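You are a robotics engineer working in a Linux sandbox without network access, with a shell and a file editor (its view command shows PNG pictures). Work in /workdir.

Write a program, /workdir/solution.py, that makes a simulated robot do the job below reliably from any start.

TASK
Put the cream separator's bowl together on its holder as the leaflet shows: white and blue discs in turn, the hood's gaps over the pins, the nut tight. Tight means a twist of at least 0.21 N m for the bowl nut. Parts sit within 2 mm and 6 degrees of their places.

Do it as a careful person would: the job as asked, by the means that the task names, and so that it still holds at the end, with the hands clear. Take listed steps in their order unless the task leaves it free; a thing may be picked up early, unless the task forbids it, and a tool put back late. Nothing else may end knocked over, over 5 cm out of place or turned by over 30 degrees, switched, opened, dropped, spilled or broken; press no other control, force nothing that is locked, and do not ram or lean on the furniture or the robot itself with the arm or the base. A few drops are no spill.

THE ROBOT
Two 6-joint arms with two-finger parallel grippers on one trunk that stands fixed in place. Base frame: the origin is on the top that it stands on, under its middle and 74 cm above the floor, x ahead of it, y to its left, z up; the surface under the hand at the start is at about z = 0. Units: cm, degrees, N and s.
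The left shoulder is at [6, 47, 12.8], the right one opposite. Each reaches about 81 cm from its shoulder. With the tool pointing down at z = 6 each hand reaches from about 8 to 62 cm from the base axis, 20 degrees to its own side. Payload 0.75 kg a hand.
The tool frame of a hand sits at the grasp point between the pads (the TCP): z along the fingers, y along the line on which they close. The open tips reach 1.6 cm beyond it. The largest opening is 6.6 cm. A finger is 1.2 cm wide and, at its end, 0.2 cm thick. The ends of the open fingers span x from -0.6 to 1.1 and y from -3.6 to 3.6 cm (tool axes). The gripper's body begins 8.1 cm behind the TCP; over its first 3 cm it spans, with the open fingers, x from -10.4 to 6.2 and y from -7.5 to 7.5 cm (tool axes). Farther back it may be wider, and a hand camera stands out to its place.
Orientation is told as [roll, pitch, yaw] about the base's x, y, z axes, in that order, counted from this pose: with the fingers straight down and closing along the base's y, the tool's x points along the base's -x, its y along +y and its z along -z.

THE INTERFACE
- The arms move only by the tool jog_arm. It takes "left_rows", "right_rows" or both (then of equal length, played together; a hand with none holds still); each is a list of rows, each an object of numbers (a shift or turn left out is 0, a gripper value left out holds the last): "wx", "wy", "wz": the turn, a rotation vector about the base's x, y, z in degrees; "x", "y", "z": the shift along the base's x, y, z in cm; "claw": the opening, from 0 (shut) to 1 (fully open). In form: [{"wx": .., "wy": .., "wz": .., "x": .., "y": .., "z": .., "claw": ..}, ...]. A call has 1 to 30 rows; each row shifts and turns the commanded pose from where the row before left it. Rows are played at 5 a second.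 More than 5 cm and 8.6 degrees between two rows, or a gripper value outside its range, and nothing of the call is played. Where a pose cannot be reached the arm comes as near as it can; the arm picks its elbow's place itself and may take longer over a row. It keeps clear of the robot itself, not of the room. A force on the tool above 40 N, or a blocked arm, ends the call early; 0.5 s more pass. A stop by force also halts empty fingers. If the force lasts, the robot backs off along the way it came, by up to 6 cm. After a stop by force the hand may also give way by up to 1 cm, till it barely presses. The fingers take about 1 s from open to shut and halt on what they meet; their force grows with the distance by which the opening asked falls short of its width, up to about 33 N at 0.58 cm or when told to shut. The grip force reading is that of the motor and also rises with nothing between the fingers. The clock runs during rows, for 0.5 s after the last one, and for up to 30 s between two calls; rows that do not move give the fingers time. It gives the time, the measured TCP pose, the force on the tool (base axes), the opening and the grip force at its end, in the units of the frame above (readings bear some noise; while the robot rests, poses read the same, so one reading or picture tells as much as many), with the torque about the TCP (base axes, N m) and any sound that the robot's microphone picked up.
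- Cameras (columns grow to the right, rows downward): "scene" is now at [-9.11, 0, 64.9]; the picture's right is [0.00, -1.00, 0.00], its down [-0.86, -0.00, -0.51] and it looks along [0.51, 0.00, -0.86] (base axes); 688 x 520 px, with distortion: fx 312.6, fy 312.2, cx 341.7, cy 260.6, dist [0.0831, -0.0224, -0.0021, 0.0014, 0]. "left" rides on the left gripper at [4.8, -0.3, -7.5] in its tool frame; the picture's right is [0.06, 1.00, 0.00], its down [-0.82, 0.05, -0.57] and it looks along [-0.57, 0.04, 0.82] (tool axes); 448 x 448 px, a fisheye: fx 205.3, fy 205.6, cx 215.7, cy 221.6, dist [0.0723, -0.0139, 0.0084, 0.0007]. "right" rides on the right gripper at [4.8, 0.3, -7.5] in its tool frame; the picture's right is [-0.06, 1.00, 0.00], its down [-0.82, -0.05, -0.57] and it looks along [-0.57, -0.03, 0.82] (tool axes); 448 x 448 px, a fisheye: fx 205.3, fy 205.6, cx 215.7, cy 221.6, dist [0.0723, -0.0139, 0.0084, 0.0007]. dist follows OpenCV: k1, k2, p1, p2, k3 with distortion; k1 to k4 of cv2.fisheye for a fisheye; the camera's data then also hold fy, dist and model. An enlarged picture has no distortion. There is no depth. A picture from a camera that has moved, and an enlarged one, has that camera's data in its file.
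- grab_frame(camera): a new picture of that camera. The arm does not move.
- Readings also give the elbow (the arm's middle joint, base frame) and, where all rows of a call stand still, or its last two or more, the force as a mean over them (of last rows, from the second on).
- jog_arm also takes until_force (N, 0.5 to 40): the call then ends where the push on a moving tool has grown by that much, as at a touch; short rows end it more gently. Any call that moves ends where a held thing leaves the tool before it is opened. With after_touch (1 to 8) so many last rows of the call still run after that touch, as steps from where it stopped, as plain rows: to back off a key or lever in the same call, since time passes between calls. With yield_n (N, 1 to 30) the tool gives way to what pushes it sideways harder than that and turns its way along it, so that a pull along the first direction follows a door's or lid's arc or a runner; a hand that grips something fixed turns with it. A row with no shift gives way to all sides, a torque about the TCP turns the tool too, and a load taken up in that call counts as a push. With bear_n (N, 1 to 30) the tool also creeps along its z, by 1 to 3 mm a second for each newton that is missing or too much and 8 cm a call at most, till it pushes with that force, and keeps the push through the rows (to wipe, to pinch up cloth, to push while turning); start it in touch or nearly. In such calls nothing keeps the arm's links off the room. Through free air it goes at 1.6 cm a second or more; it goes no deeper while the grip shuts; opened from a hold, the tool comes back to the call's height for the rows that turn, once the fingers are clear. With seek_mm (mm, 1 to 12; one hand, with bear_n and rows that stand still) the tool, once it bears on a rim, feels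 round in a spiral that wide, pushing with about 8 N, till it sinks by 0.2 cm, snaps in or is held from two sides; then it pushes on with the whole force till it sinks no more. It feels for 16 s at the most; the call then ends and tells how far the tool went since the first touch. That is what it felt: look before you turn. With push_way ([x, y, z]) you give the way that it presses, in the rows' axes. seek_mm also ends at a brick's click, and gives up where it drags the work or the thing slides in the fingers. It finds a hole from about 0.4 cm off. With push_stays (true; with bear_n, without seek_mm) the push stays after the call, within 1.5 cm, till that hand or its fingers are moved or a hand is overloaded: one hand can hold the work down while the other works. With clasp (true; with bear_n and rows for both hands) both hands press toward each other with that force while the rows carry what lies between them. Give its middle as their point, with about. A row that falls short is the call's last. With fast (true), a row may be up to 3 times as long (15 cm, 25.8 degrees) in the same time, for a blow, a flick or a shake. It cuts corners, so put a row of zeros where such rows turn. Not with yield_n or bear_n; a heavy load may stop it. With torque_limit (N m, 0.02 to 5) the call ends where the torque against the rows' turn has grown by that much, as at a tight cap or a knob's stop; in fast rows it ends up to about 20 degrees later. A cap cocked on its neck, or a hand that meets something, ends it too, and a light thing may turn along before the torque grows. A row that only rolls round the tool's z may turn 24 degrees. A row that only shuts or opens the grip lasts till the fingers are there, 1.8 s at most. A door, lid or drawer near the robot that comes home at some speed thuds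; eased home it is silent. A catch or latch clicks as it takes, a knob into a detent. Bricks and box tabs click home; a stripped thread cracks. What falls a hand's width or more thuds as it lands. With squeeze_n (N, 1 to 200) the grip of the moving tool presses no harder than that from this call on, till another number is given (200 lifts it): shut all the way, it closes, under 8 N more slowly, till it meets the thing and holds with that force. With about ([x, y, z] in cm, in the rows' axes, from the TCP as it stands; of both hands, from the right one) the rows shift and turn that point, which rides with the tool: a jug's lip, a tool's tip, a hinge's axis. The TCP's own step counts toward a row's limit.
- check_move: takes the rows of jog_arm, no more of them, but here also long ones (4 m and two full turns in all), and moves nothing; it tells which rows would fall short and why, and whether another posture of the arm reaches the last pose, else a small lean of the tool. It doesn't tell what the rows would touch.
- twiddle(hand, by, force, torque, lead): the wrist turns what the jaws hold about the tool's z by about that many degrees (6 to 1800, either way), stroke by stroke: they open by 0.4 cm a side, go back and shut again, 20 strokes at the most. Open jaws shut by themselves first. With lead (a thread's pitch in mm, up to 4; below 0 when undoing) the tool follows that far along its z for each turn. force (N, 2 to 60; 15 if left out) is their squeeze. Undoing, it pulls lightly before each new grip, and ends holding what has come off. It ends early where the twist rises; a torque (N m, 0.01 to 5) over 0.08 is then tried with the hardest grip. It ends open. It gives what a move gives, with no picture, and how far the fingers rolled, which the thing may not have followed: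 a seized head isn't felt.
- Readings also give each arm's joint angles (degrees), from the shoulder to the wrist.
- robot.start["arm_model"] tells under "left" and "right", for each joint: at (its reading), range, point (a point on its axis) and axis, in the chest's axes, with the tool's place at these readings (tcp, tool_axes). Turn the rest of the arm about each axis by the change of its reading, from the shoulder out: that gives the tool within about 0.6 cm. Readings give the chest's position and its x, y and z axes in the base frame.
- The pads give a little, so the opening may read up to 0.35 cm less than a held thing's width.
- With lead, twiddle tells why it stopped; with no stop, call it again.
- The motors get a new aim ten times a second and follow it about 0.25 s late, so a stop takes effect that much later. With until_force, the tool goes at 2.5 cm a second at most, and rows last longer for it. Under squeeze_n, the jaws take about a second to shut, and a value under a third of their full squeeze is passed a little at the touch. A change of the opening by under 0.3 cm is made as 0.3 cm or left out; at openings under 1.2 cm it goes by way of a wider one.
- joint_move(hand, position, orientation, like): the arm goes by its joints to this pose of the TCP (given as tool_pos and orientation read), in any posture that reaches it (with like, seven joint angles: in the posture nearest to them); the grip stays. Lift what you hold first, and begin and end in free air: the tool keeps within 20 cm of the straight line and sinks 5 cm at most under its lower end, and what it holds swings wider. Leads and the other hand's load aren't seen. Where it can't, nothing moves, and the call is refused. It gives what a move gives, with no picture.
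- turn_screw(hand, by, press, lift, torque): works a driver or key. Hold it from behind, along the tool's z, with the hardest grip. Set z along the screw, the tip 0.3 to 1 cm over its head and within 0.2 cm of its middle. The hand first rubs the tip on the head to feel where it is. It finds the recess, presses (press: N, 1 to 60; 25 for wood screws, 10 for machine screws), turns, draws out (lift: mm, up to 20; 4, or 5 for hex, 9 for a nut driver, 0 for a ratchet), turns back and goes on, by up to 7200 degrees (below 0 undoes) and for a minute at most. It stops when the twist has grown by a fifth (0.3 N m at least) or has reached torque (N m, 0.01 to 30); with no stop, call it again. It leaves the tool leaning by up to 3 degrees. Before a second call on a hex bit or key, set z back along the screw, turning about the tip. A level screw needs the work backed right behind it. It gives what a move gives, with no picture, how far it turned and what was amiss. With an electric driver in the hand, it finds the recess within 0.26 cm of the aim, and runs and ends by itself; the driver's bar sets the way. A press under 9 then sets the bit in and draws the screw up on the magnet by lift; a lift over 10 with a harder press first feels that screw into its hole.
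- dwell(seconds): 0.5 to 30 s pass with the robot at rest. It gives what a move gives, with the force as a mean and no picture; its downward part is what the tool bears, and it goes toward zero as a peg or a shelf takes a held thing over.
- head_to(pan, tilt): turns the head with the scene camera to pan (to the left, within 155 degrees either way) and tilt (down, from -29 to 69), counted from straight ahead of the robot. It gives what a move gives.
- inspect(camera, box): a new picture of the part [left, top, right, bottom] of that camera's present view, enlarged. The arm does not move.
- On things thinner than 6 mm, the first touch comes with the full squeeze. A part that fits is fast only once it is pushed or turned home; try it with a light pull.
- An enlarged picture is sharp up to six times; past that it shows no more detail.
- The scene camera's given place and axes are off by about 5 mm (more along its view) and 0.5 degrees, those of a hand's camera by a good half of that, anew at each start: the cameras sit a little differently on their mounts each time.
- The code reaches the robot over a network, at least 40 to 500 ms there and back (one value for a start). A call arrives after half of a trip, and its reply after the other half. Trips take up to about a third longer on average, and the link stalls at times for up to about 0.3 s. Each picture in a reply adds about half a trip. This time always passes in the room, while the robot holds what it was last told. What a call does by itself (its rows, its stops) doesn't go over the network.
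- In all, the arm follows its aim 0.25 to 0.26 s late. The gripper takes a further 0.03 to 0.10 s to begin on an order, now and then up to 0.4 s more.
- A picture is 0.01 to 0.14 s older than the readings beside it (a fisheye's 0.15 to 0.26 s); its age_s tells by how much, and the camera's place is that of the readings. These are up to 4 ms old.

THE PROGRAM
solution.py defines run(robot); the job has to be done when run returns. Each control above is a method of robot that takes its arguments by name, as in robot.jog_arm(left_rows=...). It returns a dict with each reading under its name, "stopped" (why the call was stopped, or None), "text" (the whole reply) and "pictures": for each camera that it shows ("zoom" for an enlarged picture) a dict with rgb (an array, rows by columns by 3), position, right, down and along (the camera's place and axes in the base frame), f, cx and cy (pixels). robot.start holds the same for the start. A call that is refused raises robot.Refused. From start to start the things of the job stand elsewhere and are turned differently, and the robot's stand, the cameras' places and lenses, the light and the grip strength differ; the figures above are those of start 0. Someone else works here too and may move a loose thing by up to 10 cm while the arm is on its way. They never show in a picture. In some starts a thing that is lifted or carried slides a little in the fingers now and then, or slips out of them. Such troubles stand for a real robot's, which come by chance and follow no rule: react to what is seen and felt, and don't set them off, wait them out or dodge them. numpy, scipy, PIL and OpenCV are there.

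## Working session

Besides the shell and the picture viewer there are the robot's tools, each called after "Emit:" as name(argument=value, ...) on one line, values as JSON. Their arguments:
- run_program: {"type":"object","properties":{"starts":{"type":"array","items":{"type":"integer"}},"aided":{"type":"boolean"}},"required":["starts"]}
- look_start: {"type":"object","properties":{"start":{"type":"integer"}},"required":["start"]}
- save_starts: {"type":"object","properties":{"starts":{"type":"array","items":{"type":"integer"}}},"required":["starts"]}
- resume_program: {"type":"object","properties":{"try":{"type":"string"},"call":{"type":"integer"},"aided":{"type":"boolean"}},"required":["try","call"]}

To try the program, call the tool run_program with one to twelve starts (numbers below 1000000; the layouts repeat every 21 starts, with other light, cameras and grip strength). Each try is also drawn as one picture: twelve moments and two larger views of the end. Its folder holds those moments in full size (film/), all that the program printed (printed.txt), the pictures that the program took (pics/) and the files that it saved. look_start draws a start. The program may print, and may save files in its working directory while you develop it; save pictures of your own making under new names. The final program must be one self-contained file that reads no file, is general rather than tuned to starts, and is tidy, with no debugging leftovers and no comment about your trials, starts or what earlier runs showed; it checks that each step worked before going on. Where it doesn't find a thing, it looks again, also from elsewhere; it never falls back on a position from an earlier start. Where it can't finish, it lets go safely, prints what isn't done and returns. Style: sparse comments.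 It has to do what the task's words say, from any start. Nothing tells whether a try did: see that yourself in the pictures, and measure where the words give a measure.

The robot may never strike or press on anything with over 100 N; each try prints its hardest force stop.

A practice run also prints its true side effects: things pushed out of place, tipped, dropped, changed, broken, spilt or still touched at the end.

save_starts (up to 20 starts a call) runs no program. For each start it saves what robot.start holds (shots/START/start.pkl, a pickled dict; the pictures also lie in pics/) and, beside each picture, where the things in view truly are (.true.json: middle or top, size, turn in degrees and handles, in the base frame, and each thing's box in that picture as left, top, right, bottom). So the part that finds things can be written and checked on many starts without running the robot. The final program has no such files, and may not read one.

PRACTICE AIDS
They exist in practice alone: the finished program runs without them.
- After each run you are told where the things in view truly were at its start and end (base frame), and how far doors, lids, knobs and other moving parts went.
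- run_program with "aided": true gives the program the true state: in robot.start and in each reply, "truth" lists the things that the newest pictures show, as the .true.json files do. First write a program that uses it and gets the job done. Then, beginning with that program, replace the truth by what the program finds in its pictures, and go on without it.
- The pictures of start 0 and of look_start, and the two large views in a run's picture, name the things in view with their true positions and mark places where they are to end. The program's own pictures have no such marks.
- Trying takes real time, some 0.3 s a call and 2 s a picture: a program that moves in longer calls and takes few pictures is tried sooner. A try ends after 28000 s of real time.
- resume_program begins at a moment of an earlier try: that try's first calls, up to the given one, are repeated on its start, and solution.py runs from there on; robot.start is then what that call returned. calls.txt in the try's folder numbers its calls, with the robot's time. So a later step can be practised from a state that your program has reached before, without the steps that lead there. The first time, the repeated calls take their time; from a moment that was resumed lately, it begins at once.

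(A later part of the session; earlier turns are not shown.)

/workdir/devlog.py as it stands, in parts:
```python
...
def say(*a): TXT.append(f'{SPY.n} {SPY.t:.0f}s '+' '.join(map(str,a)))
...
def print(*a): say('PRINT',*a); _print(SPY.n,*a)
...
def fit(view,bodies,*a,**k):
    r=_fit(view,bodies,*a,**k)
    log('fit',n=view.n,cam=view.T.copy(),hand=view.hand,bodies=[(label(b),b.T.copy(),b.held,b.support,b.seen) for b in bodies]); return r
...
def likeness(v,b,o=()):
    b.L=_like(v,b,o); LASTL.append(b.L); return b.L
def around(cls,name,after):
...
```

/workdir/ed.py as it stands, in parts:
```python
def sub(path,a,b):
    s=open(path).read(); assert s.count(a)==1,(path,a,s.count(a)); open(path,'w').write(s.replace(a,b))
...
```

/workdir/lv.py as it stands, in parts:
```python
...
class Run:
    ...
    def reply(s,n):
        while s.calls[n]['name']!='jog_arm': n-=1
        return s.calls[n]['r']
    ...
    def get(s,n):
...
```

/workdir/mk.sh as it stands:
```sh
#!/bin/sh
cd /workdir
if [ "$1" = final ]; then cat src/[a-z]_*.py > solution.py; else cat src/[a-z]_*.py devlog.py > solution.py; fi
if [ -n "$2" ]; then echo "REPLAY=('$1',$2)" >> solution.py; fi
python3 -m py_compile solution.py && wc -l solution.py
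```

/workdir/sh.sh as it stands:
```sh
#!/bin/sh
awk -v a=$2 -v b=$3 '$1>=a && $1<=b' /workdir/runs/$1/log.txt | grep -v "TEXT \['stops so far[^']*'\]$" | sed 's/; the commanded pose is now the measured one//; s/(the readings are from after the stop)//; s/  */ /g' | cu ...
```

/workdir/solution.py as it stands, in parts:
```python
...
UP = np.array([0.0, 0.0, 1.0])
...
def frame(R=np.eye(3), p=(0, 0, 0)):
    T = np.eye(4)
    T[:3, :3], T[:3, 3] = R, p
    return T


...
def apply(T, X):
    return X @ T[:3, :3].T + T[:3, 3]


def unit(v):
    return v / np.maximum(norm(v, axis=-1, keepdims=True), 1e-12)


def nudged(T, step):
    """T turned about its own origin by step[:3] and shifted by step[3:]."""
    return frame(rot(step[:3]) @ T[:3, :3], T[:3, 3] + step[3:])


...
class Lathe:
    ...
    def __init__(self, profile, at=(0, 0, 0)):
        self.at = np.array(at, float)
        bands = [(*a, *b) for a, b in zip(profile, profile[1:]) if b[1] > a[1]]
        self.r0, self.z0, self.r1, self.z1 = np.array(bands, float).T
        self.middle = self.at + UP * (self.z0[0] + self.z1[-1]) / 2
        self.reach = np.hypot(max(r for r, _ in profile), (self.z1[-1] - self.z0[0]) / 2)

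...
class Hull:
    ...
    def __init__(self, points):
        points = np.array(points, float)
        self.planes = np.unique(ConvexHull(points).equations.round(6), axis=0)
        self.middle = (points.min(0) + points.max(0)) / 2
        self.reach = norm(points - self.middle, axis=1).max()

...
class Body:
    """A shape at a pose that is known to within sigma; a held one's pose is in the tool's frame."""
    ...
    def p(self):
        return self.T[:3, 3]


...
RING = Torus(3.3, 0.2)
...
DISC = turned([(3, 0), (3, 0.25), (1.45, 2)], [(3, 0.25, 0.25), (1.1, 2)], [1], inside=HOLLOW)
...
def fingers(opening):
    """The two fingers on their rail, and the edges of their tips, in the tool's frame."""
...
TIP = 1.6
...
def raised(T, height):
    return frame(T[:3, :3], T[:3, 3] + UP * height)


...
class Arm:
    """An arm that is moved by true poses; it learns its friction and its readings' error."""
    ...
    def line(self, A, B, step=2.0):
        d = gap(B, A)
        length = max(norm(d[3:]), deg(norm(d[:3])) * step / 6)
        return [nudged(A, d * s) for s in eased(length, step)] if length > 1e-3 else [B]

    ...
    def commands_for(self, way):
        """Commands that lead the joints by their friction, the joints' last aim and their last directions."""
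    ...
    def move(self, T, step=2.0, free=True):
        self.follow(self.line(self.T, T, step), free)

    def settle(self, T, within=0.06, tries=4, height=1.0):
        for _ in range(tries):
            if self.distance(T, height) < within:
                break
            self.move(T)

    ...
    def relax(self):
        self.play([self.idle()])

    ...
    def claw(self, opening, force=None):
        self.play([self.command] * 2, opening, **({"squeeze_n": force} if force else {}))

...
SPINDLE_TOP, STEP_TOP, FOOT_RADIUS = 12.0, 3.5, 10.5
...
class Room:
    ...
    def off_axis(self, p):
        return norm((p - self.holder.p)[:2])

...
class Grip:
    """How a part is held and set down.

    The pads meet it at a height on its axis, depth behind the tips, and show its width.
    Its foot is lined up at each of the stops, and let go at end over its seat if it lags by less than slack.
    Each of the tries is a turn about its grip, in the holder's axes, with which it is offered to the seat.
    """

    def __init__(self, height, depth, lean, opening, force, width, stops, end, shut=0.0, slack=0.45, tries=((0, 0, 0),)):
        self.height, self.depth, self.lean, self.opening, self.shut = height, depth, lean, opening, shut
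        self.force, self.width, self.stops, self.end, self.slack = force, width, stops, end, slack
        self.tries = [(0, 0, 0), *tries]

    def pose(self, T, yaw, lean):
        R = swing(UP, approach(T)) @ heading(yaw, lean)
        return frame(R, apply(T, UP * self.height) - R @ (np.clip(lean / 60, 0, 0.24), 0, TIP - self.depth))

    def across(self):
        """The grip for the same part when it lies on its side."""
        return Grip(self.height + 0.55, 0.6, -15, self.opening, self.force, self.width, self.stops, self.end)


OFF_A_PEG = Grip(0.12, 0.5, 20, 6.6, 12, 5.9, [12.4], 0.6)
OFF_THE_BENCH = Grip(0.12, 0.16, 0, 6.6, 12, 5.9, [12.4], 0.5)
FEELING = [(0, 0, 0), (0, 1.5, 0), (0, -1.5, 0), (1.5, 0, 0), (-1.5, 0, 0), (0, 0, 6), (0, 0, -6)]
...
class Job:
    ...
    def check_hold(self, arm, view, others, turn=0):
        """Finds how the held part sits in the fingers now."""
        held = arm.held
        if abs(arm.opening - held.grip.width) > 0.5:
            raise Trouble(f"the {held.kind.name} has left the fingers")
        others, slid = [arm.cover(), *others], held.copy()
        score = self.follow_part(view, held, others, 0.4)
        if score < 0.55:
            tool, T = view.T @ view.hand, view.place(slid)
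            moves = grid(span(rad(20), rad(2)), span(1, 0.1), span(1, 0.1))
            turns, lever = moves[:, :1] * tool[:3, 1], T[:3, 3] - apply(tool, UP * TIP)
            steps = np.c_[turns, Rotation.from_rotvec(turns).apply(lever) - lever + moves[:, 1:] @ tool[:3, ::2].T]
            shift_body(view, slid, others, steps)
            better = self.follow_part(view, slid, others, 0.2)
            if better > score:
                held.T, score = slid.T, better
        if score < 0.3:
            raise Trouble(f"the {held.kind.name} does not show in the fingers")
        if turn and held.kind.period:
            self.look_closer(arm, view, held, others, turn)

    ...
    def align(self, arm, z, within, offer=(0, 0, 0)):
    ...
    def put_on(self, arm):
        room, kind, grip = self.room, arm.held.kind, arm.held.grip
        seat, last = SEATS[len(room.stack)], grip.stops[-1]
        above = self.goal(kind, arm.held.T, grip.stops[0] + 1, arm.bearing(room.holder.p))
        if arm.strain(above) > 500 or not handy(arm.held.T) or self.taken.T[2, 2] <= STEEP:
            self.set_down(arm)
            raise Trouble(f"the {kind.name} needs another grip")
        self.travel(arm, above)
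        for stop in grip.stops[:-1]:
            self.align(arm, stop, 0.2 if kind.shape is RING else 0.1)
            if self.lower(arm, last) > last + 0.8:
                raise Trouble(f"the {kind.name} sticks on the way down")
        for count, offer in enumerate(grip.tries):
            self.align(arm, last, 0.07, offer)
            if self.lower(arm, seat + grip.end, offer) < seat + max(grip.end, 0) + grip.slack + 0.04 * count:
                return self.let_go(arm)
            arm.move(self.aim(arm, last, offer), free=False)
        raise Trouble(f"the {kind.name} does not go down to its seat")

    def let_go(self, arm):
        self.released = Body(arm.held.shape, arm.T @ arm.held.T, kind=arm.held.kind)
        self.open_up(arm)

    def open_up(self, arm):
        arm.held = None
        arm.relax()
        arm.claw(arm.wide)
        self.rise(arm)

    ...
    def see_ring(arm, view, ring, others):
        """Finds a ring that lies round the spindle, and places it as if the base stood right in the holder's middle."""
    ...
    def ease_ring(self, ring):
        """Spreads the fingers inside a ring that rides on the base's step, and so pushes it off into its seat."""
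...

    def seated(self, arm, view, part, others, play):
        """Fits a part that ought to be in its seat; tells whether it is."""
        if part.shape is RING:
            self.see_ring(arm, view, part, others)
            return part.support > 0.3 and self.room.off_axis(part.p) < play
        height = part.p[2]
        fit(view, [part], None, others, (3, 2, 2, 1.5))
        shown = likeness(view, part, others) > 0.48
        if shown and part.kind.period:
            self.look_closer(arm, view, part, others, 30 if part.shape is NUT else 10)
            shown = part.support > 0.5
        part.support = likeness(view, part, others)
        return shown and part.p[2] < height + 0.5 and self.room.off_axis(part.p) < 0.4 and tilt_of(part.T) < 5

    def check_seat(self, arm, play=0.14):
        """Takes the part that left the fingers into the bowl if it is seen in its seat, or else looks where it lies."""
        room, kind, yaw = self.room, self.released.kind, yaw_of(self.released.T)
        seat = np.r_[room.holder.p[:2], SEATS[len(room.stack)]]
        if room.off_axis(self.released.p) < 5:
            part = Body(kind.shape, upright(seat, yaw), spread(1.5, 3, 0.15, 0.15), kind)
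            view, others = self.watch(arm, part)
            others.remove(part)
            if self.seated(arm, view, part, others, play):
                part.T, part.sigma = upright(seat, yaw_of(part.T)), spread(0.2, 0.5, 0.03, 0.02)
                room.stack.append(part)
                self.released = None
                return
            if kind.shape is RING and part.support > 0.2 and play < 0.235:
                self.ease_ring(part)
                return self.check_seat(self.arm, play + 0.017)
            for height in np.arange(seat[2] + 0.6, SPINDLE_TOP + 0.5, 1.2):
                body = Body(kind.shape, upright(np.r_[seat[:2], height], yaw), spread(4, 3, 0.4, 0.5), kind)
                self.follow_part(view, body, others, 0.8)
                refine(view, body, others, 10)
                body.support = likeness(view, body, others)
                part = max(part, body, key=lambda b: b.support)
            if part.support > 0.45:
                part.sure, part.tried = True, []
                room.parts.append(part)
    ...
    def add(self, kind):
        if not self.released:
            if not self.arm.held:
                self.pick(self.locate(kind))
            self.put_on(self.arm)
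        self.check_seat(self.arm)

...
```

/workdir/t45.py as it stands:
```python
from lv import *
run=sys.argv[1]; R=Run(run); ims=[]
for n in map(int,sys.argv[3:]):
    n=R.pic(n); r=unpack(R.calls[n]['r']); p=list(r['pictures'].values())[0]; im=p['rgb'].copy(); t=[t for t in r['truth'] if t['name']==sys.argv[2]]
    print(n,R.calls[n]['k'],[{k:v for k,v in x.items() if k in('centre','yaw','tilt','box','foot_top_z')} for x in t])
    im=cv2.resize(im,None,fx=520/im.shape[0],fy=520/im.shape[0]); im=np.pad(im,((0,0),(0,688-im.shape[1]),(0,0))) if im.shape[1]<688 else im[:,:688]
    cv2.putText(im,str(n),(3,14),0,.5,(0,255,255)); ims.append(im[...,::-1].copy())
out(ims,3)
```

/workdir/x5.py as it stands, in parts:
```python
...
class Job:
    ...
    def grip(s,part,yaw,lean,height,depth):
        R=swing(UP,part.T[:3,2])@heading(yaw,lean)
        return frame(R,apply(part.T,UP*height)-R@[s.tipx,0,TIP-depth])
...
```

```bash
cd /workdir && cat ed.py && cat > e1.py <<'EOF'
from ed import *
sub(J,'''    def seated(self, arm, view, part, others, play):
        """Fits a part that ought to be in its seat; tells whether it is."""
        if part.shape is RING:
            self.see_ring(arm, view, part, others)
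            return part.support > 0.3 and self.room.off_axis(part.p) < play
        height = part.p[2]
        fit(view, [part], None, others, (3, 2, 2, 1.5))
        shown = likeness(view, part, others) > 0.48
''','''    def ease_disc(self, arm, seat, aside):
        """Pushes a disc that hangs on the cone's neck down with the tips of the half open fingers."""
        R = arm.T[:3, :3]
        G = frame(R, seat + 2 * UP - R @ (0.25 + aside, 0, TIP))
        arm.claw(3.2)
        arm.settle(raised(G, SPINDLE_TOP - seat[2] - 1.2), 0.1, height=0.3)
        arm.play(arm.commands_for(arm.line(arm.T, G, 0.8))[0], until_force=12)
        self.open_up(arm)

    def seated(self, arm, view, part, others, eased):
        """Fits a part that ought to be in its seat; tells whether it is."""
        if part.shape is RING:
            self.see_ring(arm, view, part, others)
            return part.support > 0.3 and self.room.off_axis(part.p) < 0.14 + 0.017 * eased
        height = part.p[2]
        fit(view, [part], None, others, (3, 2, 2, 1.5))
        shown = likeness(view, part, others) > (0.69 - 0.07 * eased if part.shape is DISC else 0.48)
''')
sub(J,'''    def check_seat(self, arm, play=0.14):''','''    def check_seat(self, arm, eased=0):''')
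sub(J,'''part, others, play):
                part.T''','''part, others, eased):
                part.T''')
sub(J,'''            if kind.shape is RING and part.support > 0.2 and play < 0.235:
                self.ease_ring(part)
                return self.check_seat(self.arm, play + 0.017)
''','''            if kind.shape is RING and part.support > 0.2 and eased < 6:
                self.ease_ring(part)
                return self.check_seat(self.arm, eased + 1)
            if "disc" in kind.name and eased < 3:
                self.ease_disc(arm, seat, (0, 1.1, -1.1)[eased])
                return self.check_seat(arm, eased + 1)
''')
EOF
python3 e1.py && cat >> devlog.py <<'EOF'
around(Job,'ease_disc',lambda s,r,arm,seat,aside: say('eased disc',aside))
EOF
cat > fault2.py <<'EOF'

_aim=Job.aim; _lower=Job.lower; RNG=np.random.default_rng(5); MISS=[np.zeros(3)]; DONE=set()
def aim(s,arm,z,offer):
    T=_aim(s,arm,z,offer); T[:3,3]+=MISS[0]; return T
def lower(s,arm,z,offer=(0,0,0)):
    if 'disc' in arm.held.kind.name and len(s.room.stack) not in DONE and SPY.n>=len(SPY.old):
        DONE.add(len(s.room.stack)); a=RNG.uniform(0,6.28); MISS[0]=RNG.uniform(.6,.9)*np.array([np.cos(a),np.sin(a),0]); say('MISS',MISS[0])
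    try: return _lower(s,arm,z,offer)
    finally: MISS[0]=np.zeros(3)
Job.aim=aim; Job.lower=lower
_tight=Job.tighten
Job.tighten=lambda s,nut: None
_play=Arm.play
def play(s,c,o=None,**k):
    r=_play(s,c,o,**k)
    if 'until_force' in k: say('pressed',r,apply(s.T,np.array([.25,0,TIP])),s.reply[s.side+'_wrist_force'])
    return r
Arm.play=play
EOF
./mk.sh 022_start79 151 && cat fault2.py >> solution.py && grep -n "^15[01] " runs/022_start79/calls.txt | cut -c1-200; sed -n 148,154p runs/022_start79/calls.txt | cut -c1-200
```

```text
def sub(path,a,b):
    s=open(path).read(); assert s.count(a)==1,(path,a,s.count(a)); open(path,'w').write(s.replace(a,b))
G,P,V,A,R,J=['src/'+n+'.py' for n in('a_geom','b_parts','c_view','d_arm','e_room','f_job')]
1952 solution.py
150:150 298.6 s jog_arm
151:151 298.8 s grab_frame
148 294.6 s jog_arm
149 296.0 s jog_arm
150 298.6 s jog_arm
151 298.8 s grab_frame
152 300.0 s check_move
153 304.9 s jog_arm
154 305.1 s grab_frame
```

Emit:
resume_program(try="022_start79", call=151, aided=true)

```text
start 79: the program ran to its end; ended at 418 s after 66 calls; force stops 0; side effects: none; picture: runs/023_start79/film.png
truly, at the start (base frame, cm): bowl base middle [31.2, 36.3, 5.3], turned -116.0 degrees; sealing ring middle [19.0, -56.5, 1.5], turned -68.0 degrees; distributor cone middle [38.2, 9.9, 2.9], turned -82.0 degrees; white disc middle [15.3, 3.0, 3.0], turned -96.0 degrees; blue disc middle [22.4, -42.2, 3.0], turned -93.0 degrees; white disc middle [24.5, 2.1, 3.0], turned -96.0 degrees; blue disc middle [16.3, 12.2, 3.0], turned -96.0 degrees; white disc middle [22.8, -33.0, 3.0], turned -93.0 degrees; blue disc middle [32.4, -24.3, 3.0], turned -93.0 degrees; white disc middle [23.2, -23.8, 3.0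], turned -93.0 degrees; blue disc middle [17.2, 21.3, 3.0], turned -96.0 degrees; white disc middle [25.4, 11.2, 3.0], turned -96.0 degrees; red top disc middle [32.0, -33.5, 3.7], turned -93.0 degrees; bowl hood middle [31.5, -48.3, 4.5], turned -94.0 degrees; bowl nut middle [44.5, -35.8, 0.7], turned -89.0 degrees; drying board middle [20.8, 11.7, 2.3], turned -96.0 degrees
truly, at the end (base frame, cm): bowl base middle [23.7, -9.5, 7.2], turned -69.0 degrees; sealing ring middle [22.0, -9.5, 4.4], turned 69.0 degrees; distributor cone middle [23.6, -9.5, 6.9], turned -69.0 degrees; white disc middle [15.3, 3.0, 3.0], turned -96.0 degrees; blue disc middle [22.4, -42.2, 3.0], turned -93.0 degrees; white disc middle [22.7, -9.4, 5.3], turned -62.0 degrees; blue disc middle [16.3, 12.2, 3.0], turned -96.0 degrees; white disc middle [22.8, -33.0, 3.0], turned -93.0 degrees; blue disc middle [22.9, -9.4, 5.6], turned -20.0 degrees; white disc middle [23.2, -23.8, 3.0], turned -93.0 degrees; blue disc middle [17.2, 21.3, 3.0], turned -96.0 degrees; white disc middle [25.4, 11.2, 3.0], turned -96.0 degrees; red top disc middle [32.0, -33.5, 3.7], turned -93.0 degrees; bowl hood middle [31.5, -48.3, 4.5], turned -94.0 degrees; bowl nut middle [44.5, -35.8, 0.7], turned -89.0 degrees; ring rest middle [19.5, -56.4, 0.7], turned -68.0 degrees
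145 Setback: the right arm was stopped: stopped in row 11 (right hand): the held thing left the tool; the commanded pose is now the measured one
179 Setback: the right arm was stopped: stopped in row 11 (right hand): the held thing left the tool; the commanded pose is now the measured one
185 Setback: the bowl does not look as it should
188 Setback: the bowl does not look as it should
191 Setback: the bowl does not look as it should
194 Setback: the bowl does not look as it should
197 Setback: the bowl does not look as it should
200 Setback: the bowl does not look as it should
203 Setback: the bowl does not look as it should
206 Setback: the bowl does not look as it should
209 Setback: the bowl does not look as it should
212 Setback: the bowl does not look as it should
215 Setback: the bowl does not look as it should
215 Not done: blue disc, white disc, blue disc, white disc, blue disc, white disc, blue disc, white disc, top disc, hood, nut (the bowl does not look as it should)
end: 217 calls 418s cpu 32
```

```bash
cd /workdir && ./sh.sh 023_start79 145 190 200; python3 t45.py 023_start79 "bowl base" 151 158 174 178 185 >/dev/null
```

```text
145 292s TEXT ['stopped in row 11 (right hand): the held thing left the tool']
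145 292s lowered to 4.20 (0, 0, 0): None [0.0, -1.3, -0.4]
145 292s PRINT Setback: the right arm was stopped: stopped in row 11 (right hand): the held thing left the tool
149 296s claw 6.6 6.58 0.1
151 299s watch#151 seen 450 sup 0.62 jump 0.5 [-0.01 0.01 -0.16]
151 299s seated False white disc s0.56 L0.56 [21.38 -9.41 3.59] y39 t0.6 true [21.3, -9.8, 8.1] err [ 0.08 0.38 -3.51] y-78 t33 sup 0.5294117647058824
152 327s claw 3.2 3.34 0.0
155 334s TEXT ["stopped in row 11 (right hand): the force on the tool changed by as much as was asked; the commanded pose now lies on the row's line, as far along as the tool got"]
155 334s pressed False [21.43 -9.14 8.9 ] [-1.9, -2.3, 2.0]
156 335s TEXT ['stopped in row 1 (right hand): the held thing left the tool']
157 337s claw 6.6 6.6 0.1
158 339s eased disc 0
159 339s watch#159 seen 452 sup 0.75 jump 0.4 [ 0.05 -0.1 -0.12]
159 339s seated True white disc s0.96 L0.96 [21.31 -9.58 3.91] y39 t1.2 true [21.4, -10.0, 4.6] err [-0.11 0.43 0.31] y-83 t0 sup 0.922077922077922
160 339s grip blue disc right twist -1 lean 20
162 345s sight 2.5 blue disc s0.81 L0.86 [ 32.47 -23.61 1.99] y0 t0.8 true [32.4, -24.3, 3.0] err [ 0.07 0.71 -0.01] y-93 t0
163 345s grip blue disc right twist -1 lean 20
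167 351s sight 0.8 blue disc s0.66 L0.68 [ 32.42 -23.55 2.08] y-0 t0.5 true [32.4, -24.3, 3.0] err [0.03 0.75 0.08] y-93 t0
169 355s claw 0.0 5.93 9.6
171 357s picked 5.93 ('blue disc s0.72 L0.83 [ 32.68 -23.52 5.97] y-0 t1.2 true [32.6, -24.2, 7.0] err [ 0.1 0.7 -0.04] y-93 t0', array([ 0.32, -0.02, 1.31]))
173 362s watch#173 seen 448 sup 0.74 jump 0.4 [ 0.02 -0.04 -0.23] | held blue disc s0.71 L0.79 [21.62 -9.11 13.09] y28 t2.3 true [21.7, -9.8, 14.2] err [-0.1 0.66 -0.11] y-59 t2
178 369s watch#178 seen 428 sup 0.76 jump 0.6 [ 0.03 -0.02 -0.25] | held blue disc s0.80 L0.79 [21.49 -9.38 12.4 ] y28 t0.3 true [21.6, -10.0, 13.6] err [-0.11 0.62 -0.2 ] y-59 t1
178 369s MISS [ 0.28 -0.79 0. ]
179 373s TEXT ['stopped in row 11 (right hand): the held thing left the tool']
179 373s lowered to 4.54 (0, 0, 0): None [-0.2, -1.8, 0.4]
179 373s PRINT Setback: the right arm was stopped: stopped in row 11 (right hand): the held thing left the tool
183 376s claw 6.6 6.6 0.0
185 379s watch#185 seen 472 sup 0.25 jump 0.0 [0. 0. 0.]
185 379s PRINT Setback: the bowl does not look as it should
187 382s claw 6.6 6.6 0.1
188 382s watch#188 seen 440 sup 0.32 jump 0.0 [0. 0. 0.]
188 382s PRINT Setback: the bowl does not look as it should
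190 385s claw 6.6 6.6 0.1
```

View /workdir/pics/a.png

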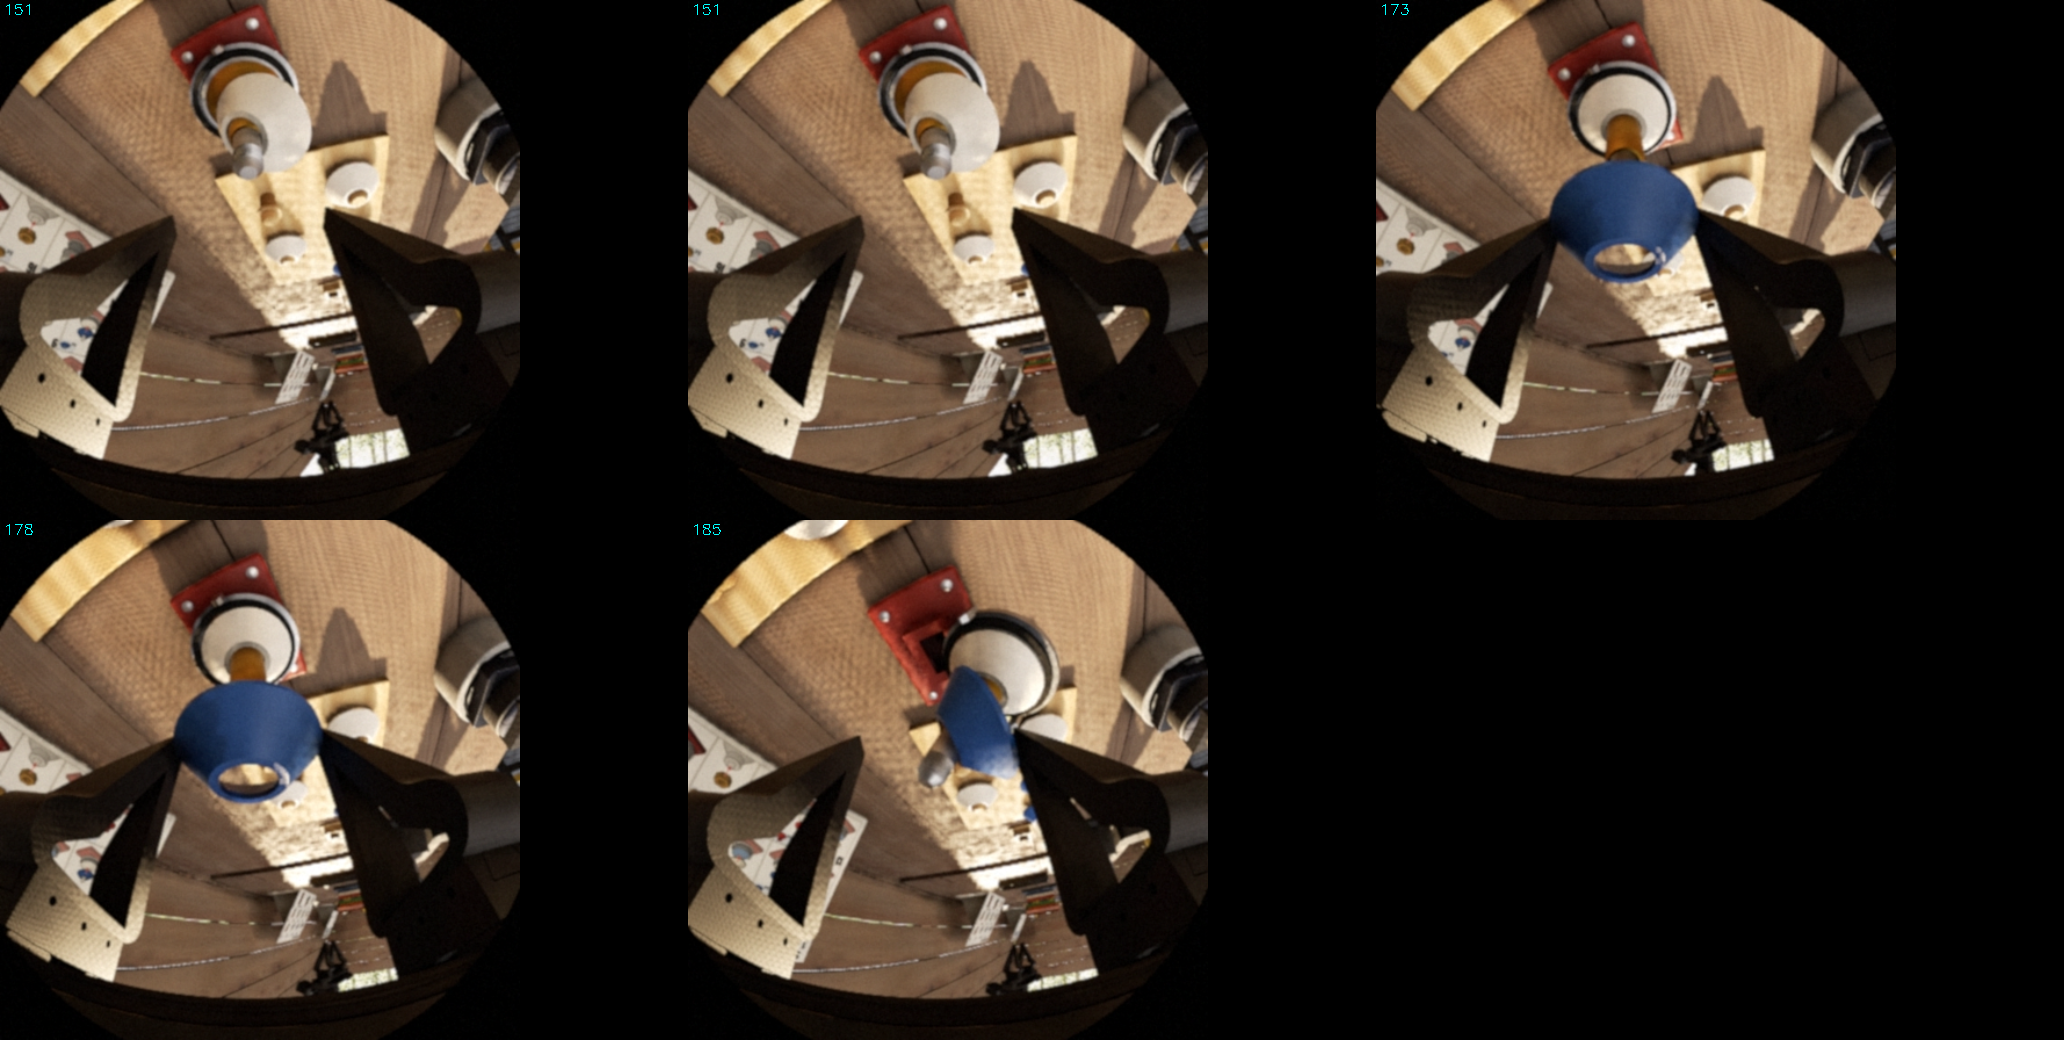

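```bash
cd /workdir && cat > t62.py <<'EOF'
from lv import *
R=Run(sys.argv[1])
for n in range(int(sys.argv[2]),int(sys.argv[3])+1):
    c=R.calls[n]; r=c['r']; k=c['k']; side='left' if 'left_rows' in k or k.get('camera')=='left' else 'right'
    rows=k.get(side+'_rows') or []
    print(n,c['name'],len(rows),np.round([sum(x.get(a,0) for x in rows) for a in 'xyz'],2),{a:b for a,b in k.items() if 'rows' not in a},r.get('t'),r.get(side+'_tool_pos'),r.get(side+'_orientation'),r.get(side+'_opening'),r.get(side+'_finger_force'),r.get(side+'_wrist_force'),r.get('stopped') and r['stopped'][:60])
    if r.get('pictures'): print('    ',[(t['name'],t['centre'],t['tilt']) for t in r.get('truth') or [] if np.hypot(t['centre'][0]-float(sys.argv[4]),t['centre'][1]-float(sys.argv[5]))<5])
EOF
python3 t62.py 023_start79 178 188 21.5 -10;  python3 t62.py 022_start79 144 151 21.5 -10; python3 t45.py 023_start79 "bowl base" 181 185 188 >/dev/null
```

```text
178 grab_frame 0 [0 0 0] {'camera': 'right'} None None None None None None None
     [('bowl base', [21.5, -9.9, 6.7], 0), ('sealing ring', [21.6, -9.9, 3.4], 0), ('distributor cone', [21.5, -9.9, 6.4], 0), ('white disc', [21.4, -10.0, 4.6], 0), ('blue disc', [21.6, -10.0, 13.6], 1)]
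179 jog_arm 11 [ 0.44 -1.39 -9.08] {} 372.6 [21.8, -10.44, 6.33] [-0.3, -19.5, 69.4] 5.14 10.1 [-0.2, -1.8, 0.4] stopped in row 11 (right hand): the held thing left the tool
180 jog_arm 1 [ 0.06 -0.03  0.14] {} 373.6 [21.77, -10.49, 6.33] [-0.3, -19.3, 69.4] 5.12 9.3 [-0.9, -1.3, -0.8] None
181 grab_frame 0 [0 0 0] {'camera': 'right'} None None None None None None None
     [('bowl base', [21.6, -10.1, 6.7], 0), ('sealing ring', [21.6, -10.1, 3.4], 0), ('distributor cone', [21.6, -10.0, 6.4], 0), ('white disc', [21.7, -10.0, 4.6], 2), ('blue disc', [21.9, -10.4, 8.8], 12)]
182 jog_arm 1 [-0.03 -0.05 -0.  ] {} 375.0 [21.76, -10.5, 6.35] [-0.3, -19.2, 69.4] 5.12 10.0 [0.2, 1.3, -0.4] None
183 jog_arm 2 [0. 0. 0.] {} 376.4 [21.72, -10.48, 6.36] [-0.1, -19.2, 69.2] 6.6 0.0 [-1.1, 3.1, -1.1] None
184 jog_arm 9 [0.05 0.1  8.99] {} 379.0 [21.78, -10.58, 14.18] [-0.4, -18.4, 69.4] 6.6 0.0 [0.2, 0.1, -7.8] None
185 grab_frame 0 [0 0 0] {'camera': 'right'} None None None None None None None
     [('bowl base', [20.6, -9.4, 9.6], 23), ('sealing ring', [19.4, -9.2, 6.5], 23), ('distributor cone', [20.4, -9.4, 9.3], 23), ('white disc', [19.8, -9.3, 7.7], 23), ('blue disc', [21.1, -9.5, 11.6], 61)]
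186 jog_arm 1 [-0.06 -0.16 -0.76] {} 380.8 [21.78, -10.52, 14.25] [-0.3, -18.7, 69.4] 6.6 0.0 [-0.4, 0.3, -0.7] None
187 jog_arm 2 [0. 0. 0.] {} 382.0 [21.79, -10.57, 14.25] [-0.3, -18.5, 69.4] 6.6 0.1 [-0.9, -2.1, -1.9] None
188 grab_frame 0 [0 0 0] {'camera': 'right'} None None None None None None None
     [('bowl base', [23.7, -9.5, 7.2], 33), ('sealing ring', [22.0, -9.5, 4.4], 33), ('distributor cone', [23.6, -9.5, 6.9], 33), ('white disc', [22.7, -9.4, 5.3], 33), ('blue disc', [22.9, -9.4, 5.6], 33)]
144 grab_frame 0 [0 0 0] {'camera': 'right'} None None None None None None None
     [('bowl base', [21.6, -10.1, 6.7], 0), ('sealing ring', [21.6, -10.1, 3.4], 0), ('distributor cone', [21.6, -10.1, 6.4], 0), ('white disc', [21.7, -10.2, 13.4], 2)]
145 jog_arm 11 [-0.06  0.   -9.09] {} 292.2 [21.61, -9.66, 5.85] [-0.1, -21.1, 69.7] 5.17 9.4 [0.0, -1.3, -0.4] stopped in row 11 (right hand): the held thing left the tool
146 jog_arm 1 [0.13 0.58 0.88] {} 293.2 [21.68, -9.6, 5.91] [-0.2, -21.3, 69.8] 5.17 9.8 [1.1, -0.6, -4.1] None
147 grab_frame 0 [0 0 0] {'camera': 'right'} None None None None None None None
     [('bowl base', [21.6, -10.0, 6.7], 0), ('sealing ring', [21.7, -10.0, 3.4], 0), ('distributor cone', [21.7, -10.0, 6.4], 0), ('white disc', [21.7, -10.2, 8.1], 28)]
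148 jog_arm 1 [0.07 0.06 0.06] {} 294.6 [21.7, -9.46, 6.04] [-0.2, -21.5, 69.8] 5.17 10.2 [-0.6, -2.4, -4.5] None
149 jog_arm 2 [0. 0. 0.] {} 296.0 [21.77, -9.31, 6.13] [-0.3, -21.9, 69.8] 6.58 0.1 [0.9, 1.6, -2.3] None
150 jog_arm 9 [0.22 0.3  9.42] {} 298.6 [22.11, -8.9, 15.29] [-0.6, -23.2, 69.7] 6.58 0.0 [-0.4, 0.0, -4.2] None
151 grab_frame 0 [0 0 0] {'camera': 'right'} None None None None None None None
     [('bowl base', [21.6, -10.0, 6.7], 0), ('sealing ring', [21.6, -10.0, 3.4], 0), ('distributor cone', [21.5, -9.9, 6.4], 0), ('white disc', [21.3, -9.8, 8.1], 33)]
```

View /workdir/pics/a.png

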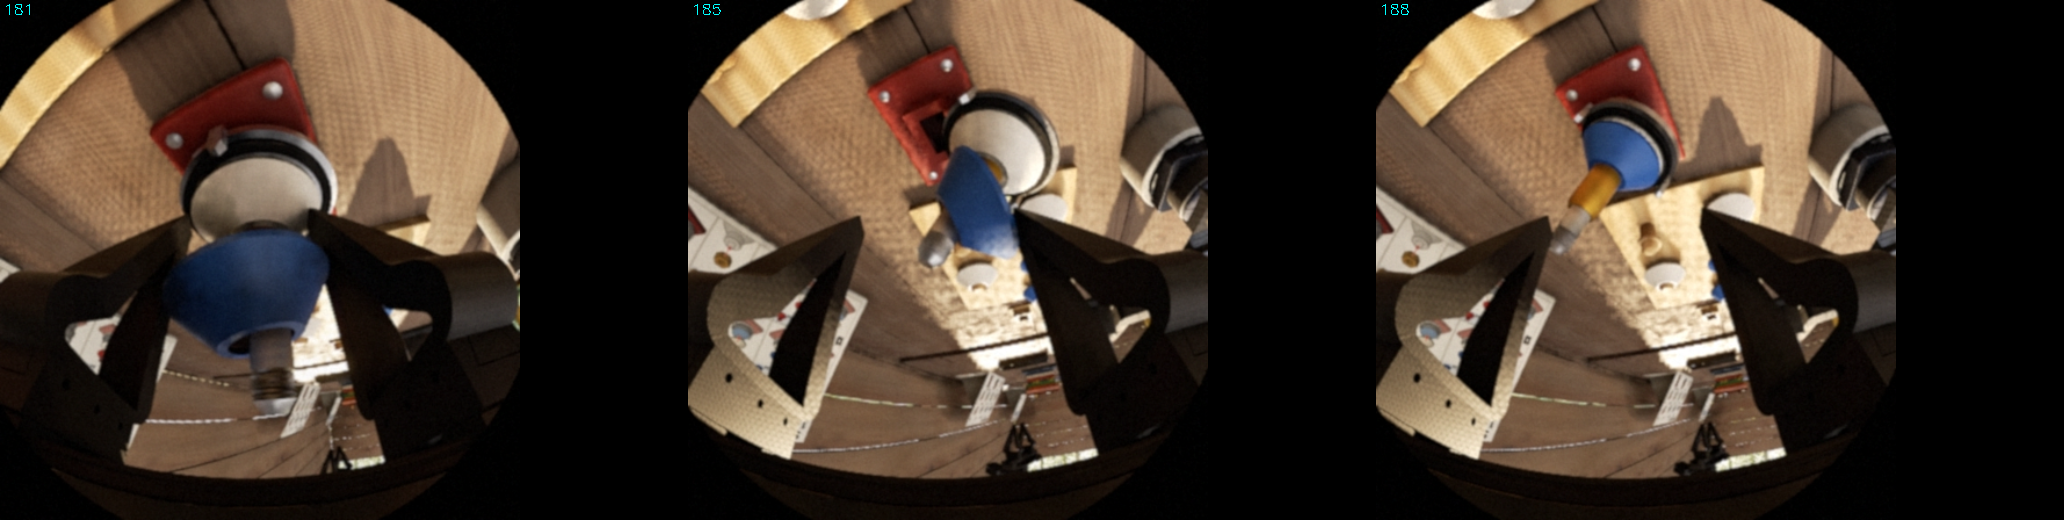

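```bash
cd /workdir && cat > e2.py <<'EOF'
from ed import *
sub(J,'''    Its foot is lined up at each of the stops, and let go at end over its seat if it lags by less than slack.
''','''    Its foot is lined up at each of the stops, and let go at end over its seat if it lags by less than slack
    there and at the height where it is threaded.
''')
sub(J,'''    def __init__(self, height, depth, lean, opening, force, width, stops, end, shut=0.0, slack=0.45, tries=((0, 0, 0),)):
''','''    def __init__(self, height, depth, lean, opening, force, width, stops, end,
                 shut=0.0, slack=0.45, threaded=-9.0, tries=((0, 0, 0),)):
''')
sub(J,'''        self.tries = [(0, 0, 0), *tries]
''','''        self.threaded, self.tries = threaded, [(0, 0, 0), *tries]
''')
sub(J,'''OFF_A_PEG = Grip(0.12, 0.5, 20, 6.6, 12, 5.9, [12.4], 0.6)
OFF_THE_BENCH = Grip(0.12, 0.16, 0, 6.6, 12, 5.9, [12.4], 0.5)''','''OFF_A_PEG = Grip(0.12, 0.5, 20, 6.6, 12, 5.9, [12.4, 7.9], 0.6, threaded=6.3)
OFF_THE_BENCH = Grip(0.12, 0.16, 0, 6.6, 12, 5.9, [12.4, 7.9], 0.5, threaded=6.3)''')
sub(J,'''        for count, offer in enumerate(grip.tries):
            self.align(arm, last, 0.07, offer)
            if self.lower(arm, seat + grip.end, offer) < seat + max(grip.end, 0) + grip.slack + 0.04 * count:
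''','''        heights = [z for z in (grip.threaded, seat + grip.end) if z >= seat + grip.end]
        for count, offer in enumerate(grip.tries):
            self.align(arm, last, 0.07, offer)
            if all(self.lower(arm, z, offer) < max(z, seat) + grip.slack + 0.04 * count for z in heights):
''')
sub(J,'''            self.align(arm, stop, 0.2 if kind.shape is RING else 0.1)''','''            self.align(arm, stop, 0.2 if kind.shape in (RING, DISC) else 0.1)''')
sub(J,'''        self.released = Body(arm.held.shape, arm.T @ arm.held.T, kind=arm.held.kind)
        self.open_up(arm)

    def open_up(self, arm):
        arm.held = None
        arm.relax()
        arm.claw(arm.wide)
''','''        held = arm.held
        self.released = Body(held.shape, arm.T @ held.T, kind=held.kind)
        self.open_up(arm, held.shape is DISC and held.support < 0.55)

    def open_up(self, arm, sideways=False):
        """Opens the hand and lifts it; sideways first where a disc may hang between the fingers."""
        arm.held = None
        arm.relax()
        arm.claw(arm.wide)
        if sideways:
            arm.move(raised(arm.T, 0.8), free=False)
            arm.move(nudged(arm.T, np.r_[0, 0, 0, 2.2 * unit(arm.T[:3, 0] * (1, 1, 0))]), free=False)
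''')
sub(J,'''        held = arm.held
        if abs(arm.opening - held.grip.width) > 0.5:
''','''        held = arm.held
        held.support = 0.0
        if abs(arm.opening - held.grip.width) > 0.5:
''')
sub(J,'''                held.T, score = slid.T, better
        if score < 0.3:''','''                held.T, score = slid.T, better
        held.support = score
        if score < 0.3:''')
sub(J,'until_force=12','until_force=18')
EOF
python3 e2.py && cat > fault2.py <<'EOF'

_aim=Job.aim; _lower=Job.lower; RNG=np.random.default_rng(6); MISS=[np.zeros(3)]; DONE=set()
def aim(s,arm,z,offer):
    T=_aim(s,arm,z,offer); T[:3,3]+=MISS[0]; return T
def lower(s,arm,z,offer=(0,0,0)):
    if 'disc' in arm.held.kind.name and z<7.5 and len(s.room.stack) not in DONE and SPY.n>=len(SPY.old):
        DONE.add(len(s.room.stack)); a=RNG.uniform(0,6.28); MISS[0]=RNG.uniform(.35,.6)*np.array([np.cos(a),np.sin(a),0]); say('MISS',MISS[0])
    try: return _lower(s,arm,z,offer)
    finally: MISS[0]=np.zeros(3)
Job.aim=aim; Job.lower=lower
Job.tighten=lambda s,nut: None
_play=Arm.play
def play(s,c,o=None,**k):
    r=_play(s,c,o,**k)
    if 'until_force' in k: say('pressed',r,apply(s.T,np.array([.25,0,TIP])),s.reply[s.side+'_wrist_force'])
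    return r
Arm.play=play
EOF
./mk.sh 022_start79 138 && cat fault2.py >> solution.py
```

```text
1962 solution.py
```

Emit:
resume_program(try="022_start79", call=138, aided=true)

```text
start 79: the program ran to its end; ended at 944 s after 412 calls; force stops 0; side effects: none; picture: runs/024_start79/film.png
truly, at the start (base frame, cm): bowl base middle [31.2, 36.3, 5.3], turned -116.0 degrees; sealing ring middle [19.0, -56.5, 1.5], turned -68.0 degrees; distributor cone middle [38.2, 9.9, 2.9], turned -82.0 degrees; white disc middle [15.3, 3.0, 3.0], turned -96.0 degrees; blue disc middle [22.4, -42.2, 3.0], turned -93.0 degrees; white disc middle [24.5, 2.1, 3.0], turned -96.0 degrees; blue disc middle [16.3, 12.2, 3.0], turned -96.0 degrees; white disc middle [22.8, -33.0, 3.0], turned -93.0 degrees; blue disc middle [32.4, -24.3, 3.0], turned -93.0 degrees; white disc middle [23.2, -23.8, 3.0], turned -93.0 degrees; blue disc middle [17.2, 21.3, 3.0], turned -96.0 degrees; white disc middle [25.4, 11.2, 3.0], turned -96.0 degrees; red top disc middle [32.0, -33.5, 3.7], turned -93.0 degrees; bowl hood middle [31.5, -48.3, 4.5], turned -94.0 degrees; bowl nut middle [44.5, -35.8, 0.7], turned -89.0 degrees; drying board middle [20.8, 11.7, 2.3], turned -96.0 degrees
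truly, at the end (base frame, cm): bowl base middle [21.5, -10.1, 6.7], turned -90.0 degrees; sealing ring middle [21.6, -10.1, 3.4], turned 41.0 degrees; distributor cone middle [21.6, -10.1, 6.4], turned -88.0 degrees; white disc middle [21.6, -10.2, 6.6], turned -106.0 degrees; blue disc middle [21.6, -10.1, 5.6], turned -45.0 degrees; white disc middle [21.6, -10.1, 4.6], turned -58.0 degrees; blue disc middle [21.6, -10.2, 6.3], turned -85.0 degrees; white disc middle [21.6, -10.2, 5.9], turned -65.0 degrees; blue disc middle [21.6, -10.2, 4.9], turned -58.0 degrees; white disc middle [21.6, -10.1, 5.2], turned -84.0 degrees; blue disc middle [21.6, -10.2, 7.0], turned -141.0 degrees; red top disc middle [21.6, -10.1, 8.4], turned -53.0 degrees; bowl hood middle [21.6, -10.1, 7.2], turned -89.0 degrees; bowl nut middle [21.5, -10.1, 12.3], turned -22.0 degrees; ring rest middle [19.5, -56.4, 0.7], turned -68.0 degrees; drying board middle [27.4, -33.2, 2.3], turned -93.0 degrees
end: 550 calls 944s cpu 87
```

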